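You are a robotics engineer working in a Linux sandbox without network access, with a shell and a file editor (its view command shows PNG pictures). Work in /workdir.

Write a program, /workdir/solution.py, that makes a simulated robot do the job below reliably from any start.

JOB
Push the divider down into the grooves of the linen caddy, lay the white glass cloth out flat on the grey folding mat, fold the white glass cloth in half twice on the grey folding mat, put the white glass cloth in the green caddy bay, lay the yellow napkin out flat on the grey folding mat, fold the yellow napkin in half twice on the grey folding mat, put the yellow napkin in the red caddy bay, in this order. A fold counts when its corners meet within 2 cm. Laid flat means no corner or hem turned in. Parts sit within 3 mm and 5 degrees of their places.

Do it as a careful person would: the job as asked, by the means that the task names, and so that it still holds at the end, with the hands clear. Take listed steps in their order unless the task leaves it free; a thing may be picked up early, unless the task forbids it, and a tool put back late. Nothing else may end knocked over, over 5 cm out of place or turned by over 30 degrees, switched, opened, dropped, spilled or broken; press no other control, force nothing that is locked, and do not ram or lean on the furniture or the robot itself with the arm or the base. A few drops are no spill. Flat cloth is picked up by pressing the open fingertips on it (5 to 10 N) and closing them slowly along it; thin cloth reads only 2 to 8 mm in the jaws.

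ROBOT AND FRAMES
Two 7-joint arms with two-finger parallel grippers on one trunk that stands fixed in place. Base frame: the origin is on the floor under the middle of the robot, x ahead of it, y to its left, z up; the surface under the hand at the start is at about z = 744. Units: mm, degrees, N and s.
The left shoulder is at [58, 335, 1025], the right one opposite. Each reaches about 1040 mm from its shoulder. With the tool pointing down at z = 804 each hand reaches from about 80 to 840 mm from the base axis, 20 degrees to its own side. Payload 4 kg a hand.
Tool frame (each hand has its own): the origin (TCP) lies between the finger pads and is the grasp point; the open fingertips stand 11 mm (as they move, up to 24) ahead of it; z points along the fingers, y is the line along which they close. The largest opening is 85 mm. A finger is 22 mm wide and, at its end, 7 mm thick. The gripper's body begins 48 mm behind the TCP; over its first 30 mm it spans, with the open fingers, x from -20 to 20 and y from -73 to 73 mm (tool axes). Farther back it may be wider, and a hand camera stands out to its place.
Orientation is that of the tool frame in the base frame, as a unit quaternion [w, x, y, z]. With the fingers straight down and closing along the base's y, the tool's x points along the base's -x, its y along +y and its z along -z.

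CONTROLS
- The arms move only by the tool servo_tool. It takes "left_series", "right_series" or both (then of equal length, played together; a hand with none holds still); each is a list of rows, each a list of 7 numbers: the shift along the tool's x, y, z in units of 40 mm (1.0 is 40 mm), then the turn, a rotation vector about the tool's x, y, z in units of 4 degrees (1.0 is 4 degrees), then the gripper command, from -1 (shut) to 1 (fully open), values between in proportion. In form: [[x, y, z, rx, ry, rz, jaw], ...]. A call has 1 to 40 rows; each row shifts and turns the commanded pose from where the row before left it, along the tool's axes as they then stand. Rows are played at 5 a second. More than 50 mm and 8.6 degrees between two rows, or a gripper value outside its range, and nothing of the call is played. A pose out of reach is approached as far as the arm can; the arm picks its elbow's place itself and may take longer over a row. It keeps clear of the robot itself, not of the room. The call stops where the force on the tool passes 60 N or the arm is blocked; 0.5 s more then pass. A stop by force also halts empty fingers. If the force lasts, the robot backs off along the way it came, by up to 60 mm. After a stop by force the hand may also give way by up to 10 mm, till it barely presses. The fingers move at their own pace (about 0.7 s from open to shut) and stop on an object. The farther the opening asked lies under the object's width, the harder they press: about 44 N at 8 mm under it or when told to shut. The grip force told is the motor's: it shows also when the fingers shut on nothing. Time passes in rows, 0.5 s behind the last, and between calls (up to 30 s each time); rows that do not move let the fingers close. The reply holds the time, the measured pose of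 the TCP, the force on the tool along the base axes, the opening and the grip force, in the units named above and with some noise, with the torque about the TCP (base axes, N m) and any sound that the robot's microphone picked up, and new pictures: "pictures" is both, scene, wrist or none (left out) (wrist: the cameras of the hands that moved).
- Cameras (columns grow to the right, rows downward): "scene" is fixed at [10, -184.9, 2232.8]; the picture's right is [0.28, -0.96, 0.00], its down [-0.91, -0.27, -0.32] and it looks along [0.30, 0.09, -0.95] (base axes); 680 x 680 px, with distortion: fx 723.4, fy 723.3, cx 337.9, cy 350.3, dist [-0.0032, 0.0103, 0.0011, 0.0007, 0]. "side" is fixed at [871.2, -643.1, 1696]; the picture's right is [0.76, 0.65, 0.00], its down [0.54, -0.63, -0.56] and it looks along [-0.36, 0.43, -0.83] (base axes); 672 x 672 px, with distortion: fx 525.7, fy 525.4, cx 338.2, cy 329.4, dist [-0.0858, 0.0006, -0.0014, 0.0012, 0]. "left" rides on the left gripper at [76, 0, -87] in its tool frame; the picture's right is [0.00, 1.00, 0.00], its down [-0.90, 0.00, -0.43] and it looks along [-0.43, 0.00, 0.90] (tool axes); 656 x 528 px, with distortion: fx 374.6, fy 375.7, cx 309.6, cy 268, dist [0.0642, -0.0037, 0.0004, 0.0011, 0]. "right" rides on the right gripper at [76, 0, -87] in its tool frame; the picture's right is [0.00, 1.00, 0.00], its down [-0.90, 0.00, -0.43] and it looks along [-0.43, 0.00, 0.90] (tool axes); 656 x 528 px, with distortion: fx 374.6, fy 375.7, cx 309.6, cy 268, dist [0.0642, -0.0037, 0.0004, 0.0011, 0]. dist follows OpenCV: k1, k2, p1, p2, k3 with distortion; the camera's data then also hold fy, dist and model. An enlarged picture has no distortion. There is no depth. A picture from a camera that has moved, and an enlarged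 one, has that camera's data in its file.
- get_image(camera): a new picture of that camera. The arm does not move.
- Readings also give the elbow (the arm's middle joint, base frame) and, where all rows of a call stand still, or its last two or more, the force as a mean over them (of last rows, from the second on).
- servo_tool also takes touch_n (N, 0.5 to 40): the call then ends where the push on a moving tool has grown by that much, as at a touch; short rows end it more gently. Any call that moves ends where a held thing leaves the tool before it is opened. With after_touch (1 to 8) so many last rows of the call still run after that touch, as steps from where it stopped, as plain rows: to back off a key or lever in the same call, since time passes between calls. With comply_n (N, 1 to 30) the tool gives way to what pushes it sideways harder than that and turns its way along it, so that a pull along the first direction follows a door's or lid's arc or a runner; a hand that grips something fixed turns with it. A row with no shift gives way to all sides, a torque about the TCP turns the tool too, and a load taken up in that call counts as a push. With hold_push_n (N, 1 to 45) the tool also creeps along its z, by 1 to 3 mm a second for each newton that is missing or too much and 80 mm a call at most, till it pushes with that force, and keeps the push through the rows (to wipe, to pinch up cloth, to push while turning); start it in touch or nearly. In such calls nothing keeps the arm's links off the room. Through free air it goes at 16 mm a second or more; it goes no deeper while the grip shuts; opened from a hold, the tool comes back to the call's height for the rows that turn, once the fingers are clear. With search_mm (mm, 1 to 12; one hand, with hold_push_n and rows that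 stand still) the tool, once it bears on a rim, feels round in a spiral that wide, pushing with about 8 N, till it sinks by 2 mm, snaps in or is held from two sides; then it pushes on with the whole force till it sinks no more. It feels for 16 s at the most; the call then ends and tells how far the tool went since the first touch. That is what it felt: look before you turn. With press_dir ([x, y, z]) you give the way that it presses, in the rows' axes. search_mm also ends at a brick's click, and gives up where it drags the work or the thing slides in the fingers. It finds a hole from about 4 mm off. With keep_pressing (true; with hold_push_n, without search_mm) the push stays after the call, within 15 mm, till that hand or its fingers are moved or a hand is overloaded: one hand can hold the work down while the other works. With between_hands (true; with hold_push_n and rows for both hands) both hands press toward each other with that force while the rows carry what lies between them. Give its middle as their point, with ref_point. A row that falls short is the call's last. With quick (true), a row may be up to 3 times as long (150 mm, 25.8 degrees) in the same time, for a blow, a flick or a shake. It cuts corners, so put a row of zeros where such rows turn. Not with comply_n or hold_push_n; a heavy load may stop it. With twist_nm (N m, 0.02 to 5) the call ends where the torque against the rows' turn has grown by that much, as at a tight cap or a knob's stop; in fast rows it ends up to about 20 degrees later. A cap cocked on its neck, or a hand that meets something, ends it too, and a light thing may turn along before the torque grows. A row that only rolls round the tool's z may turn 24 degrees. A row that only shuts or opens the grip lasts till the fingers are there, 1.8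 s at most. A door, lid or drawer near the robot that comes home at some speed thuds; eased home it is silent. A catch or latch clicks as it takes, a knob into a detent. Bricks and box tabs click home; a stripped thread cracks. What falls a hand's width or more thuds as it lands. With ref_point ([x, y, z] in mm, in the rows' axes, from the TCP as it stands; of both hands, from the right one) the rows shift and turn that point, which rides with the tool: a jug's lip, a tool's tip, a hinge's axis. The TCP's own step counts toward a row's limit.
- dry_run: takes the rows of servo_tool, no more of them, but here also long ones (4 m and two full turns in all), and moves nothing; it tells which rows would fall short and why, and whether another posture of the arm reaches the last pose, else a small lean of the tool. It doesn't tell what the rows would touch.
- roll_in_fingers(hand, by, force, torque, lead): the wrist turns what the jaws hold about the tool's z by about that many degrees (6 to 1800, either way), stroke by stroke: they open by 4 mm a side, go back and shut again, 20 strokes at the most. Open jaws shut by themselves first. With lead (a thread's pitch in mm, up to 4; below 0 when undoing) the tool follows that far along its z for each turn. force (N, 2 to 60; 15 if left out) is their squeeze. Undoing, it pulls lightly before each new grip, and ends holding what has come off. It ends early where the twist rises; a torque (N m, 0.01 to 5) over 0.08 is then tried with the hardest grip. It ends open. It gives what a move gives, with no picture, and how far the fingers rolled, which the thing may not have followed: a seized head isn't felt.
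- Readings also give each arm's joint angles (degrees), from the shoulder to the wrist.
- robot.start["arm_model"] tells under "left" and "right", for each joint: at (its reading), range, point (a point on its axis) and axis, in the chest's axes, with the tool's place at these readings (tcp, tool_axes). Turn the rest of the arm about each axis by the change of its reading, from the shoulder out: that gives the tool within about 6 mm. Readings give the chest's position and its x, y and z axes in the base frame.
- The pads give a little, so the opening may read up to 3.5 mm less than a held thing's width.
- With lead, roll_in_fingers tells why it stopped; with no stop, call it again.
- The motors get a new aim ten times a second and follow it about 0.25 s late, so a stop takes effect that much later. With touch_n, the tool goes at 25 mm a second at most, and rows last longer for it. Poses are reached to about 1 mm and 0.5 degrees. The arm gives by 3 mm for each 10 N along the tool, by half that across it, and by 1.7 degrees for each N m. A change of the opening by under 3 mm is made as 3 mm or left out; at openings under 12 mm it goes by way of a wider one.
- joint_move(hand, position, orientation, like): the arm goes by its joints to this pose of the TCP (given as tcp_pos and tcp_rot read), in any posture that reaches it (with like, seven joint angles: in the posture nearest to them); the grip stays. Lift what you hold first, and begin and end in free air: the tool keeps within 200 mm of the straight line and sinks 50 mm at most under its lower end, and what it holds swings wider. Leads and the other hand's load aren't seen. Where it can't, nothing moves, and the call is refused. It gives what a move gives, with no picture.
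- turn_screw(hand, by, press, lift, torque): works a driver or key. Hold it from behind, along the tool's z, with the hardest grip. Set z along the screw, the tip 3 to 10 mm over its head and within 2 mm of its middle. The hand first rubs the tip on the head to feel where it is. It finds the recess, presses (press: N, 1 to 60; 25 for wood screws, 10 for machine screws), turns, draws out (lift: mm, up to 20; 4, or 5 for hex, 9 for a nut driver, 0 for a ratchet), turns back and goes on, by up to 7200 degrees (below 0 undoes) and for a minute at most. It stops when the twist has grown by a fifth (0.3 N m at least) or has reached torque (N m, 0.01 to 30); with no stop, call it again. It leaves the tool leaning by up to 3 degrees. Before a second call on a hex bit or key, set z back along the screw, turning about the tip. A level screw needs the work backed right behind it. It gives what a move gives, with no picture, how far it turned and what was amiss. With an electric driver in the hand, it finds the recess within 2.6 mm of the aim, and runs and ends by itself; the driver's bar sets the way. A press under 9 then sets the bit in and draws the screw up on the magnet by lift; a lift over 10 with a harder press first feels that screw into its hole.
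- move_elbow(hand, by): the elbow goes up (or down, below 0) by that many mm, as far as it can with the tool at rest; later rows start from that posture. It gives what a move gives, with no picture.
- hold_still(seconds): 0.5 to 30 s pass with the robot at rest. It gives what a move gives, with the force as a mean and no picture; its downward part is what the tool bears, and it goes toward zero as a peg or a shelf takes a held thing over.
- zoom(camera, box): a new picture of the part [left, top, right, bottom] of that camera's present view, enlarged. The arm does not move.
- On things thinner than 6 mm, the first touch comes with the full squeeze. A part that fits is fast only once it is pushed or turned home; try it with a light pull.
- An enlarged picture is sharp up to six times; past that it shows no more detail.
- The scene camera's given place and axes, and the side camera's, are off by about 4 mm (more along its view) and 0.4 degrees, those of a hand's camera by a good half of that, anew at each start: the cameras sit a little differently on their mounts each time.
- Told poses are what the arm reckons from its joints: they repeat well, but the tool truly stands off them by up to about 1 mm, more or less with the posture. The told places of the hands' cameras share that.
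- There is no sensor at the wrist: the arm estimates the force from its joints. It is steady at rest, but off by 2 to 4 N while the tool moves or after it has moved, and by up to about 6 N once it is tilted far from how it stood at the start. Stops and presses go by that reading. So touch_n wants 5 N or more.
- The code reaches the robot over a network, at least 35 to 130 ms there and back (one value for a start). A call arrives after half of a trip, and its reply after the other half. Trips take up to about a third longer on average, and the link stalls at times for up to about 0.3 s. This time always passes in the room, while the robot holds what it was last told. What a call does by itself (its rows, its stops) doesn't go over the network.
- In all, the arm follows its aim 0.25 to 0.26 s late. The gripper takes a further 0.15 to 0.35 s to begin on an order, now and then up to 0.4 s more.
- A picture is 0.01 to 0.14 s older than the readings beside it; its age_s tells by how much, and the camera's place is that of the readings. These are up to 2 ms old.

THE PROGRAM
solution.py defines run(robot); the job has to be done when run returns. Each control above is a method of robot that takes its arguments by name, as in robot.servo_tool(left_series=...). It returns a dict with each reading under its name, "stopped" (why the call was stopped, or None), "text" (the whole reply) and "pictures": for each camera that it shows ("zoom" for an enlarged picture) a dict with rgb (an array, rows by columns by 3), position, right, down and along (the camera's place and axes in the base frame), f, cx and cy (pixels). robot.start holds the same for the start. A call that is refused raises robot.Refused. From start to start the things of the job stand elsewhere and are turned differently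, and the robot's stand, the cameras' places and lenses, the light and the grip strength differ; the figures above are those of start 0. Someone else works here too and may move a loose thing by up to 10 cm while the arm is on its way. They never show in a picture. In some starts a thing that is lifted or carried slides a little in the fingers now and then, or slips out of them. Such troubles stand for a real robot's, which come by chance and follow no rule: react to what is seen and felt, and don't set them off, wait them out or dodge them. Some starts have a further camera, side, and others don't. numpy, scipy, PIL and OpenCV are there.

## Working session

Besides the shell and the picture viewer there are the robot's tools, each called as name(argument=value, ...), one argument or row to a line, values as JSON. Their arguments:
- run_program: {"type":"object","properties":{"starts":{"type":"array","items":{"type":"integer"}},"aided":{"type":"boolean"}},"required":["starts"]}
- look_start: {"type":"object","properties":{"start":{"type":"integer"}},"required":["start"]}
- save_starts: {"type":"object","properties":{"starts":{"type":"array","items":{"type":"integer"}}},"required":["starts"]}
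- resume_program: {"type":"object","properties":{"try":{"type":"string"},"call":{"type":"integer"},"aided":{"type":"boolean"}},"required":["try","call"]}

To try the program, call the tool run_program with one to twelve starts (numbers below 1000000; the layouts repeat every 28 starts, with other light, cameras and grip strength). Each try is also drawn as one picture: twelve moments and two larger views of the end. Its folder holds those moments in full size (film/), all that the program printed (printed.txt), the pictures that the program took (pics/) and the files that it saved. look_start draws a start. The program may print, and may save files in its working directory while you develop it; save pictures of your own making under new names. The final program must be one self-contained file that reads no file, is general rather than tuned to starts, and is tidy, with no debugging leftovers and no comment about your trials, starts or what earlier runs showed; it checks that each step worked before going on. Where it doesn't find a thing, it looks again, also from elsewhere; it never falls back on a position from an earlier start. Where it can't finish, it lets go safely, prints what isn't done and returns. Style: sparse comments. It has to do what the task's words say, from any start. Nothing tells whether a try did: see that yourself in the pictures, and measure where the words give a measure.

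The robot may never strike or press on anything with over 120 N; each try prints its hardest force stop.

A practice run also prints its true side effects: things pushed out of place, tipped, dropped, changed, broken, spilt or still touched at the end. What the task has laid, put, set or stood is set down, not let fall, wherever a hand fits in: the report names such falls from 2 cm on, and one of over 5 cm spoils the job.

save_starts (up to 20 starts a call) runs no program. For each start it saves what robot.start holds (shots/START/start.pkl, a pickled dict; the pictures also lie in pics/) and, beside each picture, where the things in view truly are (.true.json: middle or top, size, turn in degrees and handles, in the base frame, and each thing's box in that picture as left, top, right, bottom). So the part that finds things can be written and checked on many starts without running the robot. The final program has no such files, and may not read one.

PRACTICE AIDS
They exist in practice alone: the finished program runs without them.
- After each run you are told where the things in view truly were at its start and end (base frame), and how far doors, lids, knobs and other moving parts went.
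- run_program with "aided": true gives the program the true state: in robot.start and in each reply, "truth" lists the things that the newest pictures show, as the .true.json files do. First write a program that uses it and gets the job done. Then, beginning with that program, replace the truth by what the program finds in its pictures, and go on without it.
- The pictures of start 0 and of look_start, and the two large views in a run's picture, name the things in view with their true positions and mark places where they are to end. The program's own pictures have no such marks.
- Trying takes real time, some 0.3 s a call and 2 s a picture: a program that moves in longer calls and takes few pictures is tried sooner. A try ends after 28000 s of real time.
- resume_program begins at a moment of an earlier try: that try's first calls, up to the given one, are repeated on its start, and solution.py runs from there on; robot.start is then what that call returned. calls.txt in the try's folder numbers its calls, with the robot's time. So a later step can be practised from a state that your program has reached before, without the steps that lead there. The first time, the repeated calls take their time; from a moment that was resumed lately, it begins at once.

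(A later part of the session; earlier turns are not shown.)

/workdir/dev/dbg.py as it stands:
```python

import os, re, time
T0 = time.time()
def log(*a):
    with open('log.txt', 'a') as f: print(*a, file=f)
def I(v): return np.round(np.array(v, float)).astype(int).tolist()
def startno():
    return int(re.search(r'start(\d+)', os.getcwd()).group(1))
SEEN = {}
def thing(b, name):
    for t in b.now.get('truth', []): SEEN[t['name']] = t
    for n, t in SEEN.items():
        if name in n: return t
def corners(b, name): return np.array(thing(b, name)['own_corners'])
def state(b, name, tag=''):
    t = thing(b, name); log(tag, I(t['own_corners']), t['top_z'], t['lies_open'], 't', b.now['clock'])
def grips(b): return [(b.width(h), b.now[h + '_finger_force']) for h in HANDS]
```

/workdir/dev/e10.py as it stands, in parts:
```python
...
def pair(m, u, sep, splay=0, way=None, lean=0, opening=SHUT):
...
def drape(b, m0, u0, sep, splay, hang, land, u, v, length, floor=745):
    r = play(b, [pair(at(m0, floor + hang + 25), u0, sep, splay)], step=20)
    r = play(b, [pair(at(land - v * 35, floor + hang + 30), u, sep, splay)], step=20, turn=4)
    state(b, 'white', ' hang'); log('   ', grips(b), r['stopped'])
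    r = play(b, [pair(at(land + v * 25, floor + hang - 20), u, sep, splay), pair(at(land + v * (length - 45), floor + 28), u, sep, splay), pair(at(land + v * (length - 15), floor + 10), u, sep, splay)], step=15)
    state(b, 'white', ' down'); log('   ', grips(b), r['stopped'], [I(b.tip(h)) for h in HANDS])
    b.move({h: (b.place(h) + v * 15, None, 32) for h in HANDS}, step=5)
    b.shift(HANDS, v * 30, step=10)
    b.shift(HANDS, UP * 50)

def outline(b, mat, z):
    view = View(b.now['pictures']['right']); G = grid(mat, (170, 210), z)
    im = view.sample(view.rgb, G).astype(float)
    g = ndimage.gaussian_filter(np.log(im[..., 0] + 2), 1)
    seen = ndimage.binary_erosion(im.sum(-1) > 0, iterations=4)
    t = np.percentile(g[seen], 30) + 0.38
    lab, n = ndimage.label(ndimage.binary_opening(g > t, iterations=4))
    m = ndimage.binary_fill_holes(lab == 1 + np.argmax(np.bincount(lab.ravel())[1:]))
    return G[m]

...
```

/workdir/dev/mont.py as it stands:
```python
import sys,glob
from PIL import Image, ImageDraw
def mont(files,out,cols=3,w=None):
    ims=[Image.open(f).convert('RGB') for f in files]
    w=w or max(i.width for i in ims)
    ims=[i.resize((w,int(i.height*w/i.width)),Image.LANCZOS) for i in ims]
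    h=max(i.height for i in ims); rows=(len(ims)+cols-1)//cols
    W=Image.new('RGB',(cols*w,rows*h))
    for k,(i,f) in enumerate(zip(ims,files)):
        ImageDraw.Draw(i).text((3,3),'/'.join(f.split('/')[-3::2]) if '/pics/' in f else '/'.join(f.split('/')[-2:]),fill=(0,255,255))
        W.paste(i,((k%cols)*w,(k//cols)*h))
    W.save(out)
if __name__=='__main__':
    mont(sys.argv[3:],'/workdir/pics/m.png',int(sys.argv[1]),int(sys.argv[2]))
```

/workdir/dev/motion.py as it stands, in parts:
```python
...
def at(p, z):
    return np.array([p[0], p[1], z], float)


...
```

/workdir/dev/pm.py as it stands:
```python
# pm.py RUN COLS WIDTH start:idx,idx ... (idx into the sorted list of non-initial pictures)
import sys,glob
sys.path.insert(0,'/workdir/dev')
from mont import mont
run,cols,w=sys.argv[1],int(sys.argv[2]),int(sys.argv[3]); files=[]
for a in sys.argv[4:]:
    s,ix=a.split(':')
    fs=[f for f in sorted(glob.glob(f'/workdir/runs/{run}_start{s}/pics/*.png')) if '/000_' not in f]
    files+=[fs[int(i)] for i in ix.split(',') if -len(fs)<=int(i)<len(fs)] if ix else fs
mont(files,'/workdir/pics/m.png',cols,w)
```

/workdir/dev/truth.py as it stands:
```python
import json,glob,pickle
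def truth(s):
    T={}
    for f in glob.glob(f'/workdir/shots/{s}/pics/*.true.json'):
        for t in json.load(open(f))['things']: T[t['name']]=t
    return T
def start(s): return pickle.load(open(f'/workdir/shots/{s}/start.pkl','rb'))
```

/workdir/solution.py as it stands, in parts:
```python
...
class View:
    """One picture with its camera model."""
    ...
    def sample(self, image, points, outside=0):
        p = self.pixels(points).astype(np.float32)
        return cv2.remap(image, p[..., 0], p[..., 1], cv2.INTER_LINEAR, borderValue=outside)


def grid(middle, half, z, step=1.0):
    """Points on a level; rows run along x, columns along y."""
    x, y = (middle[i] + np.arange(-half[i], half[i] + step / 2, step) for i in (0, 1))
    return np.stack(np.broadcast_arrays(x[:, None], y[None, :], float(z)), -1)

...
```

```bash
cd /workdir && for s in 11 39 67 95 123 151; do echo "== $s"; grep -E "pinch|FOLD|CARRY|grip|strip" runs/013_start$s/log.txt | tail -n +2; done; python dev/pm.py 013 5 390 11: 39: 67: 95: 123: 151:
```

```text
== 11
  pinch [(3.5, 2.8, 746), (4.3, 3.4, 746)] 762.0
FOLD1 46 gaps [3, -8, 3] [8, -10, 2] sides [359, 13, 362, 9] 762.0 0.54
  strip 336 [476, -87, 750]
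  pinch [(0.0, 21.8, 744), (0.0, 21.2, 745)] 762.0
FOLD2 50 10 3 gaps [[-73, 351, 0], [0, 0, 0], [8, -10, 2], [-70, 343, 3]] 370 762.0 0.54
  grip (0.0, 21.6) [-2, 0, 0]
CARRY 0 75 gaps [[-73, 351, 0], [0, 0, 0], [7, -9, 3], [-70, 343, 3]] 369 762.0 0.53
== 39
  pinch [(4.9, 2.8, 746), (4.9, 4.3, 746)] 763.0
FOLD1 46 gaps [3, -9, 3] [7, -12, 2] sides [357, 14, 360, 10] 762.0 0.53
  strip 335 [476, -91, 750]
  pinch [(0.0, 18.0, 744), (0.0, 18.5, 745)] 762.0
FOLD2 70 10 3 gaps [[-73, 349, 0], [0, 0, 0], [7, -12, 2], [-70, 340, 3]] 370 762.0 0.53
  grip (0.0, 16.6) [1, -1, 0]
CARRY 25 75 gaps [[-73, 349, 0], [0, 0, 0], [7, -12, 2], [-70, 340, 3]] 370 762.0 0.53
== 67
  pinch [(2.8, 6.6, 746), (2.5, 6.9, 746)] 762.0
FOLD1 46 gaps [4, -7, 3] [7, -9, 2] sides [359, 12, 361, 9] 762.0 0.53
  strip 336 [476, -90, 750]
  pinch [(0.0, 23.9, 744), (0.0, 23.0, 744)] 762.0
FOLD2 50 10 3 gaps [[-74, 351, 0], [0, 0, 0], [7, -9, 2], [-70, 344, 3]] 369 762.0 0.53
  grip (0.0, 25.4) [2, 2, 0]
CARRY 45 75 gaps [[-74, 351, 0], [0, 0, 0], [7, -9, 2], [-70, 344, 3]] 369 762.0 0.53
== 95
  pinch [(2.4, 35.9, 746), (2.9, 7.8, 746)] 763.0
FOLD1 46 gaps [9, -7, 1] [7, -10, 2] sides [358, 12, 361, 11] 762.0 0.54
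  strip 336 [475, -88, 750]
  pinch [(0.0, 27.4, 745), (0.0, 29.2, 745)] 762.0
FOLD2 70 10 8 gaps [[-81, 349, 0], [0, 0, 0], [7, -10, 2], [-72, 342, 1]] 370 762.0 0.54
  grip (0.0, 28.7) [0, 0, -2]
CARRY 0 110 gaps [[-81, 350, 0], [0, 0, 0], [7, -9, 3], [-72, 343, 1]] 370 762.0 0.54
== 123
  pinch [(2.8, 11.2, 746), (3.2, 4.1, 746)] 762.0
FOLD1 46 gaps [4, -8, 2] [6, -10, 2] sides [359, 12, 361, 9] 762.0 0.54
  strip 335 [475, -88, 750]
  pinch [(0.0, 20.6, 745), (0.0, 21.6, 746)] 762.0
FOLD2 50 10 8 gaps [[-75, 351, 0], [0, 0, 0], [6, -10, 2], [-71, 343, 2]] 370 762.0 0.54
  grip (0.0, 21.9) [-1, 1, 1]
CARRY 25 110 gaps [[-75, 351, 0], [0, 0, 0], [6, -10, 2], [-71, 343, 2]] 370 762.0 0.54
== 151
  pinch [(2.7, 8.2, 746), (4.4, 3.9, 746)] 763.0
FOLD1 46 gaps [5, -7, 3] [7, -8, 3] sides [359, 11, 360, 9] 762.0 0.54
  strip 336 [476, -88, 750]
  pinch [(0.0, 15.6, 746), (0.0, 15.9, 746)] 762.0
FOLD2 70 10 8 gaps [[-75, 351, 0], [0, 0, 0], [7, -8, 3], [-70, 344, 3]] 368 762.0 0.54
  grip (0.0, 16.4) [1, -1, -1]
CARRY 45 110 gaps [[-75, 351, 0], [0, 0, 0], [7, -8, 3], [-70, 344, 3]] 368 762.0 0.54
```

View /workdir/pics/m.png

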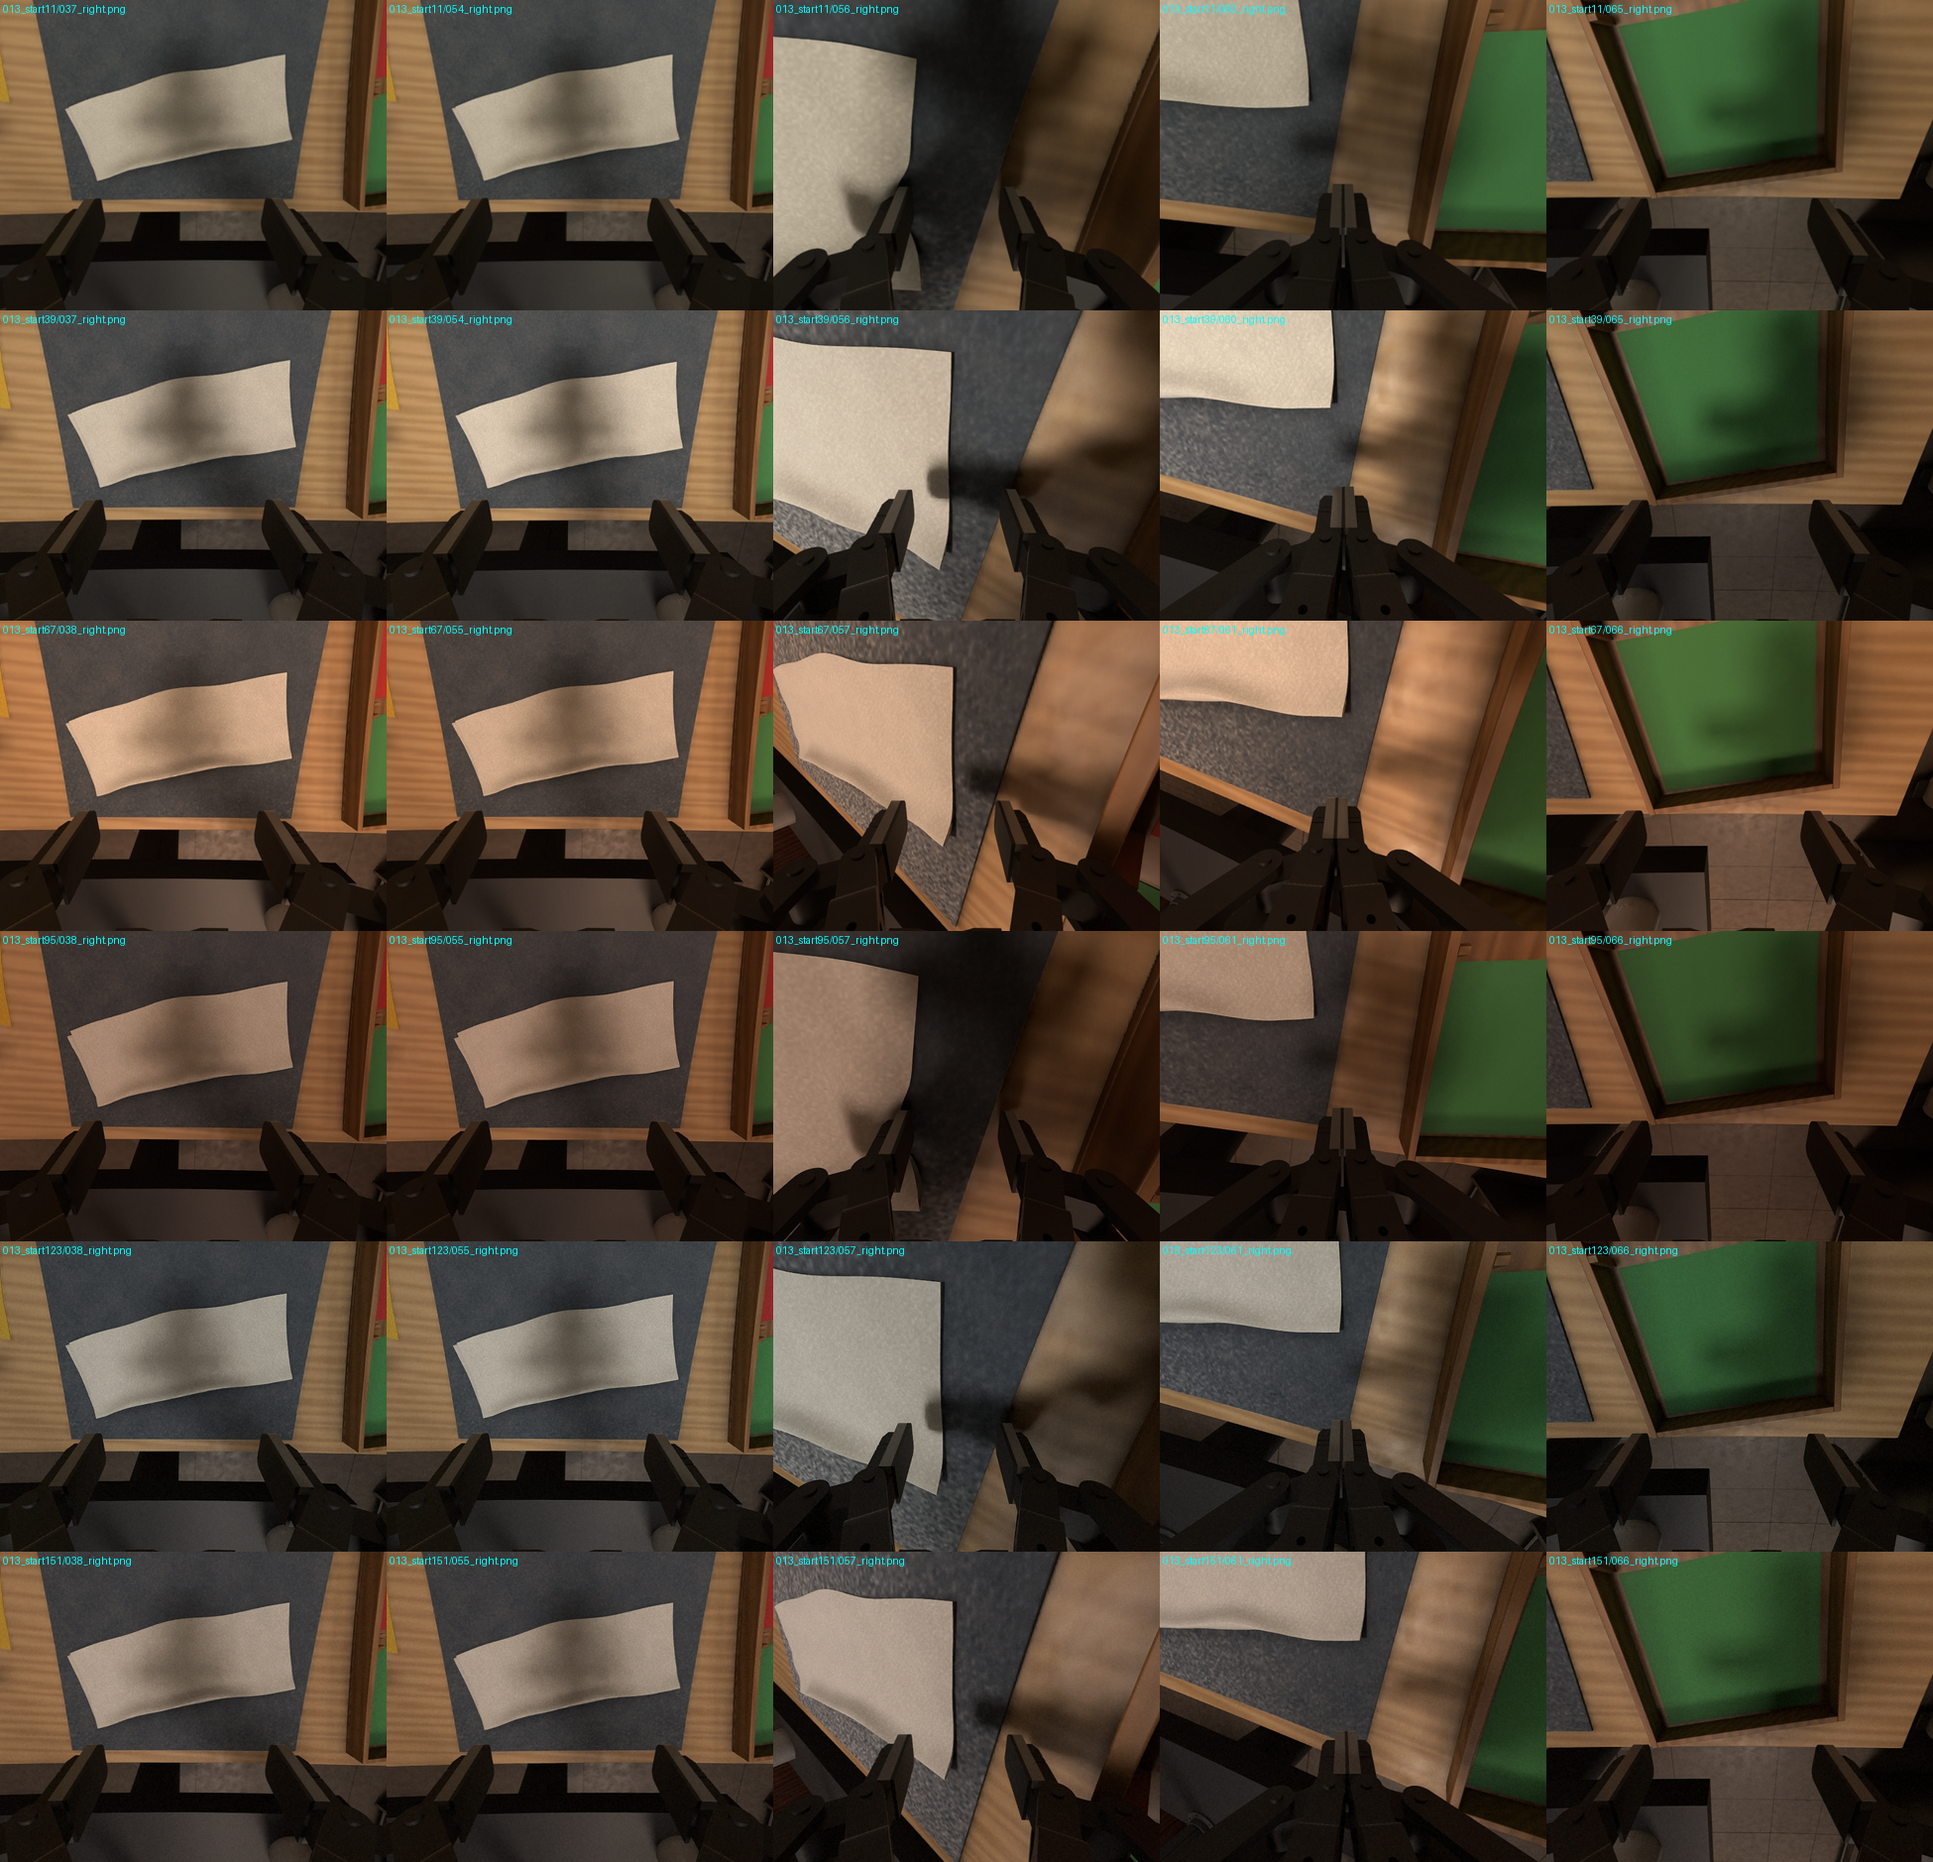

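```bash
cd /workdir && python - <<'EOF'
s=open('dev/e10.py').read()
s=s.replace("""    t = cv2.threshold((g * 40).astype(np.uint8), 0, 255, cv2.THRESH_OTSU)[0] / 40
""","""    seen = ndimage.binary_erosion(im.sum(-1) > 0, iterations=4)
    t = np.percentile(g[seen], 30) + 0.38
""")
s=s.replace("pair(at(land + v * 25, floor + hang - 20), u, sep, splay), pair(at(land + v * (length - 45)","pair(at(land + v * 25, floor + hang - 20), u, sep, splay), pair(at(land + v * (length - 45)")
open('dev/e10.py','w').write(s)
EOF
cat dev/motion.py dev/view.py dev/dbg.py dev/e10.py > solution.py
cat > dev/pics.py <<'EOF'
import json, numpy as np
from PIL import Image
def load(f):
    j=json.load(open(f[:-4]+'.json')); j=dict(j); j['rgb']=np.array(Image.open(f).convert('RGB')); return j
EOF
cat runs/013_start11/pics/037_right.json | head -c 700; python - <<'EOF'
import sys; sys.path[:0]=['/workdir','/workdir/dev']
from pics import load
import solution as S, numpy as np, glob
class B: pass
for s in (11,39,67,95,123,151):
    f=[f for f in sorted(glob.glob(f'/workdir/runs/013_start{s}/pics/*_right.png'))][1]
    b=B(); b.now={'pictures':{'right':load(f)}}
    Q=S.outline(b,np.array([485,-95,744.]),750); print(len(Q),Q.min(0),Q.max(0))
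EOF
```

```text
{"position": [520.2, -94.9, 1135.9], "right": [-0.0054, -1.0, 0.0027], "down": [-0.9519, 0.006, 0.3064], "along": [-0.3064, -0.0009, -0.9519], "f": 374.6, "cx": 309.6, "cy": 268.0, "fy": 375.7, "dist": [0.0642, -0.0037, 0.0004, 0.0011, 0], "model": "radial", "age_s": 0.026}51165 [ 352. -288.  750.] [564. 102. 750.]
50736 [ 359. -292.  750.] [571.  97. 750.]
50154 [ 361. -284.  750.] [569. 101. 750.]
50500 [ 359. -286.  750.] [571. 101. 750.]
50175 [ 359. -287.  750.] [567.  99. 750.]
51070 [ 359. -290.  750.] [570.  99. 750.]
```

run_program(
  starts=[11,39,67,95,123,151],
  aided=true,
)

```text
start 11: the program ran to its end; ended at 136 s after 49 calls; force stops 0; side effects: none; picture: runs/014_start11/film.png
truly, at the start (base frame, mm): linen caddy middle [528.0, -486.0, 761.0], turned -80.0 degrees; divider middle [715.0, -19.0, 781.0], turned -75.0 degrees; white glass cloth middle [453.0, 321.0, 741.0], its own corners [[297.0, 499.0, 741.0], [320.0, 139.0, 741.0], [600.0, 148.0, 741.0], [576.0, 509.0, 741.0]], 100% lying open; grey folding mat top [485.0, -95.0, 744.0], turned -90.0 degrees; green caddy bay top [429.0, -503.0, 747.0], turned -80.0 degrees; yellow napkin middle [661.0, 326.0, 740.0], its own corners [[515.0, 493.0, 741.0], [495.0, 192.0, 741.0], [798.0, 166.0, 741.0], [817.0, 468.0, 742.0]], 100% lying open; red caddy bay top [626.0, -469.0, 747.0], turned -80.0 degrees; slotted rest middle [715.0, -19.0, 752.0], turned -75.0 degrees
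truly, at the end (base frame, mm): linen caddy middle [528.0, -486.0, 761.0], turned -80.0 degrees; divider middle [715.0, -19.0, 781.0], turned -75.0 degrees; white glass cloth middle [430.0, -532.0, 758.0], its own corners [[484.0, -466.0, 751.0], [474.0, -470.0, 750.0], [430.0, -392.0, 766.0], [488.0, -472.0, 756.0]], 27% lying open; grey folding mat top [485.0, -95.0, 744.0], turned -90.0 degrees; green caddy bay top [429.0, -503.0, 747.0], turned -80.0 degrees; yellow napkin middle [661.0, 326.0, 740.0], its own corners [[515.0, 493.0, 741.0], [495.0, 191.0, 741.0], [798.0, 166.0, 741.0], [817.0, 468.0, 742.0]], 100% lying open; red caddy bay top [626.0, -469.0, 747.0], turned -80.0 degrees; slotted rest middle [715.0, -19.0, 752.0], turned -75.0 degrees

start 39: the program ran to its end; ended at 137 s after 49 calls; force stops 0; side effects: none; picture: runs/014_start39/film.png
truly, at the start (base frame, mm): linen caddy middle [528.0, -486.0, 761.0], turned -80.0 degrees; divider middle [715.0, -19.0, 781.0], turned -75.0 degrees; white glass cloth middle [453.0, 321.0, 741.0], its own corners [[297.0, 499.0, 741.0], [320.0, 139.0, 741.0], [600.0, 148.0, 741.0], [576.0, 509.0, 741.0]], 100% lying open; grey folding mat top [485.0, -95.0, 744.0], turned -90.0 degrees; green caddy bay top [429.0, -503.0, 747.0], turned -80.0 degrees; yellow napkin middle [661.0, 326.0, 740.0], its own corners [[515.0, 493.0, 741.0], [495.0, 192.0, 741.0], [798.0, 166.0, 741.0], [817.0, 468.0, 742.0]], 100% lying open; red caddy bay top [626.0, -469.0, 747.0], turned -80.0 degrees; slotted rest middle [715.0, -19.0, 752.0], turned -75.0 degrees
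truly, at the end (base frame, mm): linen caddy middle [528.0, -486.0, 761.0], turned -80.0 degrees; divider middle [715.0, -19.0, 781.0], turned -75.0 degrees; white glass cloth middle [429.0, -521.0, 758.0], its own corners [[445.0, -440.0, 751.0], [457.0, -449.0, 760.0], [458.0, -373.0, 784.0], [520.0, -504.0, 750.0]], 33% lying open; grey folding mat top [485.0, -95.0, 744.0], turned -90.0 degrees; green caddy bay top [429.0, -503.0, 747.0], turned -80.0 degrees; yellow napkin middle [661.0, 326.0, 740.0], its own corners [[515.0, 493.0, 741.0], [495.0, 191.0, 741.0], [798.0, 166.0, 741.0], [817.0, 468.0, 742.0]], 100% lying open; red caddy bay top [626.0, -469.0, 747.0], turned -80.0 degrees; slotted rest middle [715.0, -19.0, 752.0], turned -75.0 degrees

start 67: the program ran to its end; ended at 148 s after 49 calls; force stops 0; side effects: none; picture: runs/014_start67/film.png
truly, at the start (base frame, mm): linen caddy middle [528.0, -486.0, 761.0], turned -80.0 degrees; divider middle [715.0, -19.0, 781.0], turned -75.0 degrees; white glass cloth middle [453.0, 321.0, 741.0], its own corners [[297.0, 499.0, 741.0], [320.0, 139.0, 741.0], [600.0, 148.0, 741.0], [576.0, 509.0, 741.0]], 100% lying open; grey folding mat top [485.0, -95.0, 744.0], turned -90.0 degrees; green caddy bay top [429.0, -503.0, 747.0], turned -80.0 degrees; yellow napkin middle [661.0, 326.0, 740.0], its own corners [[515.0, 493.0, 741.0], [495.0, 192.0, 741.0], [798.0, 166.0, 741.0], [817.0, 468.0, 742.0]], 100% lying open; red caddy bay top [626.0, -469.0, 747.0], turned -80.0 degrees; slotted rest middle [715.0, -19.0, 752.0], turned -75.0 degrees
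truly, at the end (base frame, mm): linen caddy middle [528.0, -486.0, 761.0], turned -80.0 degrees; divider middle [715.0, -19.0, 781.0], turned -75.0 degrees; white glass cloth middle [417.0, -479.0, 762.0], its own corners [[318.0, -402.0, 783.0], [367.0, -353.0, 754.0], [530.0, -385.0, 751.0], [481.0, -450.0, 749.0]], 43% lying open; grey folding mat top [485.0, -95.0, 744.0], turned -90.0 degrees; green caddy bay top [429.0, -503.0, 747.0], turned -80.0 degrees; yellow napkin middle [661.0, 326.0, 740.0], its own corners [[515.0, 493.0, 741.0], [495.0, 191.0, 741.0], [798.0, 166.0, 741.0], [817.0, 468.0, 742.0]], 100% lying open; red caddy bay top [626.0, -469.0, 747.0], turned -80.0 degrees; slotted rest middle [715.0, -19.0, 752.0], turned -75.0 degrees

start 95: the program ran to its end; ended at 140 s after 49 calls; force stops 0; side effects: none; picture: runs/014_start95/film.png
truly, at the start (base frame, mm): linen caddy middle [528.0, -486.0, 761.0], turned -80.0 degrees; divider middle [715.0, -19.0, 781.0], turned -75.0 degrees; white glass cloth middle [453.0, 321.0, 741.0], its own corners [[297.0, 499.0, 741.0], [320.0, 139.0, 741.0], [600.0, 148.0, 741.0], [576.0, 509.0, 741.0]], 100% lying open; grey folding mat top [485.0, -95.0, 744.0], turned -90.0 degrees; green caddy bay top [429.0, -503.0, 747.0], turned -80.0 degrees; yellow napkin middle [661.0, 326.0, 740.0], its own corners [[515.0, 493.0, 741.0], [495.0, 192.0, 741.0], [798.0, 166.0, 741.0], [817.0, 468.0, 742.0]], 100% lying open; red caddy bay top [626.0, -469.0, 747.0], turned -80.0 degrees; slotted rest middle [715.0, -19.0, 752.0], turned -75.0 degrees
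truly, at the end (base frame, mm): linen caddy middle [528.0, -486.0, 761.0], turned -80.0 degrees; divider middle [715.0, -19.0, 781.0], turned -75.0 degrees; white glass cloth middle [417.0, -539.0, 760.0], its own corners [[391.0, -442.0, 750.0], [434.0, -461.0, 758.0], [420.0, -405.0, 748.0], [470.0, -473.0, 750.0]], 26% lying open; grey folding mat top [485.0, -95.0, 744.0], turned -90.0 degrees; green caddy bay top [429.0, -503.0, 747.0], turned -80.0 degrees; yellow napkin middle [660.0, 326.0, 740.0], its own corners [[515.0, 493.0, 741.0], [495.0, 191.0, 741.0], [798.0, 166.0, 741.0], [817.0, 468.0, 742.0]], 100% lying open; red caddy bay top [626.0, -469.0, 747.0], turned -80.0 degrees; slotted rest middle [715.0, -19.0, 752.0], turned -75.0 degrees

start 123: the program ran to its end; ended at 139 s after 49 calls; force stops 0; side effects: none; picture: runs/014_start123/film.png
truly, at the start (base frame, mm): linen caddy middle [528.0, -486.0, 761.0], turned -80.0 degrees; divider middle [715.0, -19.0, 781.0], turned -75.0 degrees; white glass cloth middle [453.0, 321.0, 741.0], its own corners [[297.0, 499.0, 741.0], [320.0, 139.0, 741.0], [600.0, 148.0, 741.0], [576.0, 509.0, 741.0]], 100% lying open; grey folding mat top [485.0, -95.0, 744.0], turned -90.0 degrees; green caddy bay top [429.0, -503.0, 747.0], turned -80.0 degrees; yellow napkin middle [661.0, 326.0, 740.0], its own corners [[515.0, 493.0, 741.0], [495.0, 192.0, 741.0], [798.0, 166.0, 741.0], [817.0, 468.0, 742.0]], 100% lying open; red caddy bay top [626.0, -469.0, 747.0], turned -80.0 degrees; leaflet middle [864.0, -378.0, 873.0], turned -91.0 degrees; slotted rest middle [715.0, -19.0, 752.0], turned -75.0 degrees
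truly, at the end (base frame, mm): linen caddy middle [528.0, -486.0, 761.0], turned -80.0 degrees; divider middle [715.0, -19.0, 781.0], turned -75.0 degrees; white glass cloth middle [427.0, -514.0, 759.0], its own corners [[423.0, -393.0, 773.0], [372.0, -413.0, 748.0], [520.0, -467.0, 748.0], [516.0, -467.0, 750.0]], 29% lying open; grey folding mat top [485.0, -95.0, 744.0], turned -90.0 degrees; green caddy bay top [429.0, -503.0, 747.0], turned -80.0 degrees; yellow napkin middle [660.0, 326.0, 740.0], its own corners [[515.0, 493.0, 741.0], [495.0, 191.0, 741.0], [798.0, 166.0, 741.0], [817.0, 468.0, 742.0]], 100% lying open; red caddy bay top [626.0, -469.0, 747.0], turned -80.0 degrees; slotted rest middle [715.0, -19.0, 752.0], turned -75.0 degrees

start 151: the program ran to its end; ended at 140 s after 49 calls; force stops 0; side effects: none; picture: runs/014_start151/film.png
truly, at the start (base frame, mm): linen caddy middle [528.0, -486.0, 761.0], turned -80.0 degrees; divider middle [715.0, -19.0, 781.0], turned -75.0 degrees; white glass cloth middle [453.0, 321.0, 741.0], its own corners [[297.0, 499.0, 741.0], [320.0, 139.0, 741.0], [600.0, 148.0, 741.0], [576.0, 509.0, 741.0]], 100% lying open; grey folding mat top [485.0, -95.0, 744.0], turned -90.0 degrees; green caddy bay top [429.0, -503.0, 747.0], turned -80.0 degrees; yellow napkin middle [661.0, 326.0, 740.0], its own corners [[515.0, 493.0, 741.0], [495.0, 192.0, 741.0], [798.0, 166.0, 741.0], [817.0, 468.0, 742.0]], 100% lying open; red caddy bay top [626.0, -469.0, 747.0], turned -80.0 degrees; slotted rest middle [715.0, -19.0, 752.0], turned -75.0 degrees; leaflet middle [864.0, -378.0, 873.0], turned -91.0 degrees
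truly, at the end (base frame, mm): linen caddy middle [528.0, -486.0, 761.0], turned -80.0 degrees; divider middle [715.0, -19.0, 781.0], turned -75.0 degrees; white glass cloth middle [422.0, -518.0, 755.0], its own corners [[406.0, -412.0, 751.0], [445.0, -431.0, 749.0], [457.0, -387.0, 758.0], [501.0, -466.0, 748.0]], 29% lying open; grey folding mat top [485.0, -95.0, 744.0], turned -90.0 degrees; green caddy bay top [429.0, -503.0, 747.0], turned -80.0 degrees; yellow napkin middle [660.0, 326.0, 740.0], its own corners [[515.0, 493.0, 741.0], [495.0, 191.0, 741.0], [798.0, 166.0, 741.0], [817.0, 468.0, 742.0]], 100% lying open; red caddy bay top [626.0, -469.0, 747.0], turned -80.0 degrees; slotted rest middle [715.0, -19.0, 752.0], turned -75.0 degrees
```

```bash
cd /workdir && for s in 11 39 67 95 123 151; do echo "== $s"; grep -E "pinch|FOLD|CARRY|grip|strip" runs/014_start$s/log.txt | tail -n +4; done; python dev/pm.py 014 8 250 11:1,2,3,4 39:1,2,3,4 67:1,2,3,4 95:1,2,3,4 123:1,2,3,4 151:1,2,3,4
```

```text
== 11
  strip 145 [472, -91, 750]
  pinch [(3.5, 26.8, 746), (8.4, 25.3, 747)] 772.0
FOLD2 50 10 3 gaps [[11, 6, 1], [0, 0, 0], [14, 4, -1], [28, -4, 3]] 28 772.0 0.28
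  grip (9.7, 26.2) [-2, 0, 6]
CARRY 0 75 gaps [[10, 4, 1], [0, 0, 0], [-44, 78, 16], [14, -2, 6]] 99 796.0 0.27
== 39
  strip 148 [476, -91, 750]
  pinch [(2.7, 22.5, 745), (10.3, 22.4, 747)] 776.0
FOLD2 70 10 3 gaps [[-32, 9, -10], [0, 0, 0], [69, 3, -10], [84, -25, -9]] 121 778.0 0.33
  grip (9.9, 21.5) [1, -3, 6]
CARRY 25 75 gaps [[-12, 9, -9], [0, 0, 0], [1, 76, 24], [63, -55, -10]] 149 784.0 0.33
== 67
  strip 144 [474, -88, 750]
  pinch [(2.8, 10.8, 746), (2.8, 15.3, 746)] 775.0
FOLD2 50 10 3 gaps [[-60, 61, 0], [0, 0, 0], [85, 72, 0], [65, 62, 2]] 145 782.0 0.34
  grip (2.5, 8.4) [1, 1, -1]
CARRY 45 75 gaps [[-49, -49, 29], [0, 0, 0], [163, -32, -3], [114, -97, -5]] 215 806.0 0.43
== 95
  strip 144 [476, -88, 750]
  pinch [(2.9, 13.9, 746), (3.1, 35.7, 747)] 796.0
FOLD2 70 10 8 gaps [[-64, 20, -9], [0, 0, 0], [43, -1, -9], [31, -7, -7]] 109 787.0 0.31
  grip (4.3, 35.4) [1, 1, 7]
CARRY 0 110 gaps [[-43, 19, -8], [0, 0, 0], [-14, 56, -10], [36, -12, -8]] 85 806.0 0.26
== 123
  strip 144 [473, -89, 750]
  pinch [(2.8, 10.0, 747), (4.0, 7.4, 747)] 767.0
FOLD2 50 10 8 gaps [[40, 64, -3], [0, 0, 0], [110, 64, -3], [118, 65, -2]] 135 777.0 0.33
  grip (4.4, 8.6) [-1, 0, 2]
CARRY 25 110 gaps [[51, 20, 25], [0, 0, 0], [148, -54, 0], [144, -54, 2]] 158 792.0 0.29
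== 151
  strip 146 [470, -90, 750]
  pinch [(3.2, 4.1, 747), (4.1, 21.7, 747)] 774.0
FOLD2 70 10 8 gaps [[-37, 9, 0], [0, 0, 0], [64, -7, 0], [72, -20, 1]] 113 783.0 0.32
  grip (2.7, 14.0) [0, -1, 0]
CARRY 45 110 gaps [[-39, 19, 2], [0, 0, 0], [12, 44, 9], [56, -35, -1]] 109 784.0 0.29
```

View /workdir/pics/m.png

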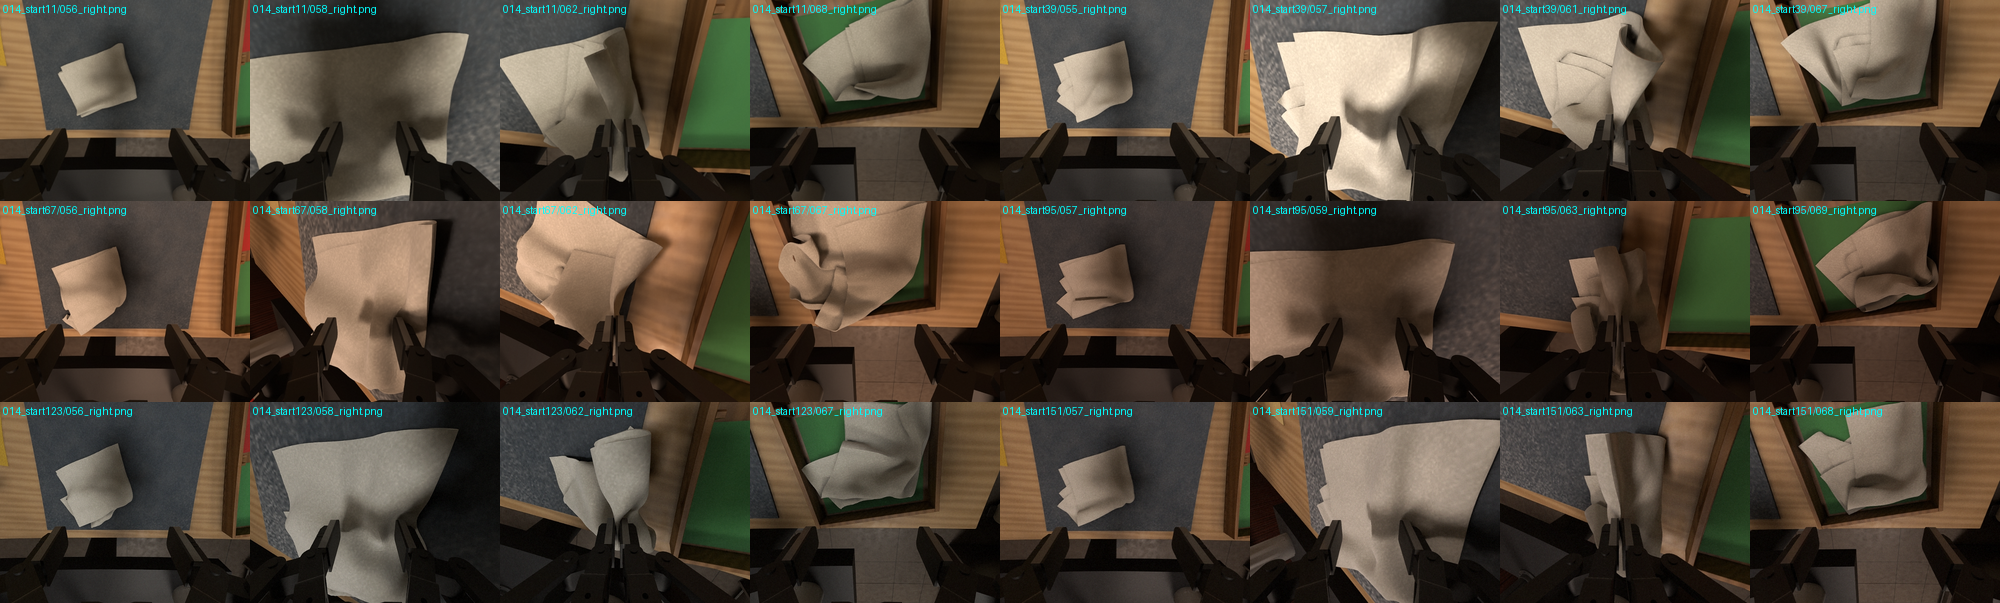

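```bash
cd /workdir
python - <<'EOF'
import sys; sys.path[:0]=['/workdir','/workdir/dev']
from pics import load
from truth import *
import solution as S, numpy as np, glob, cv2
out=[]
for s,cam in ((11,'scene'),(0,'side'),(5,'scene'),(12,'scene')):
    st=start(s)
    if cam not in st['pictures']: cam='scene'
    v=S.View(st['pictures'][cam]); T=truth(s)
    c=np.array(T['white glass cloth']['own_corners']); m=c.mean(0)+[110,0,0]
    G=S.grid(m,(300,230),741)[::-1,::-1]; im=v.sample(v.rgb,np.ascontiguousarray(G)).copy()
    for n in ('white glass cloth','yellow napkin'):
        C=np.array(T[n]['own_corners']); P=np.c_[230-(C[:,1]-m[1]),300-(C[:,0]-m[0])].astype(np.int32)
        cv2.polylines(im,[P],True,(0,255,255),1)
    out.append(im)
cv2.imwrite('pics/m.png',np.hstack(out)[...,::-1])
EOF
grep -A1 -E "hang|down" runs/014_start11/log.txt | grep -v "^--" | tail -4; grep -A1 -E "hang|down" runs/014_start151/log.txt | grep -v "^--" | tail -4; grep -E "drag|^ in" runs/014_start11/log.txt
```

```text
 hang [[466, 157, 773], [468, 127, 767], [482, 125, 768], [485, 157, 788]] 949.0 0.08 t 97.9
    [(3.2, 26.8), (2.7, 10.4)] None
 down [[481, 77, 745], [467, 62, 746], [481, 63, 745], [497, 67, 748]] 774.0 0.26 t 102.6
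    [(3.2, 27.0), (2.7, 10.7)] None [[528, -80, 756], [417, -101, 756]]
 hang [[429, 58, 745], [439, 94, 750], [480, 120, 767], [487, 141, 772]] 946.0 0.09 t 104.5
    [(3.2, 3.9), (3.6, 21.6)] None
 down [[422, 73, 745], [423, 77, 746], [488, 67, 745], [503, 68, 745]] 783.0 0.28 t 109.1
    [(3.2, 3.6), (3.6, 21.7)] None [[524, -78, 755], [414, -99, 757]]
 drag [[451, -251, 747], [440, -251, 747], [415, -166, 745], [457, -267, 747]] 841.0 0.24 t 127.1
 in [[484, -469, 751], [474, -472, 750], [430, -392, 767], [487, -477, 756]] 797.0 0.26 t 132.1
```

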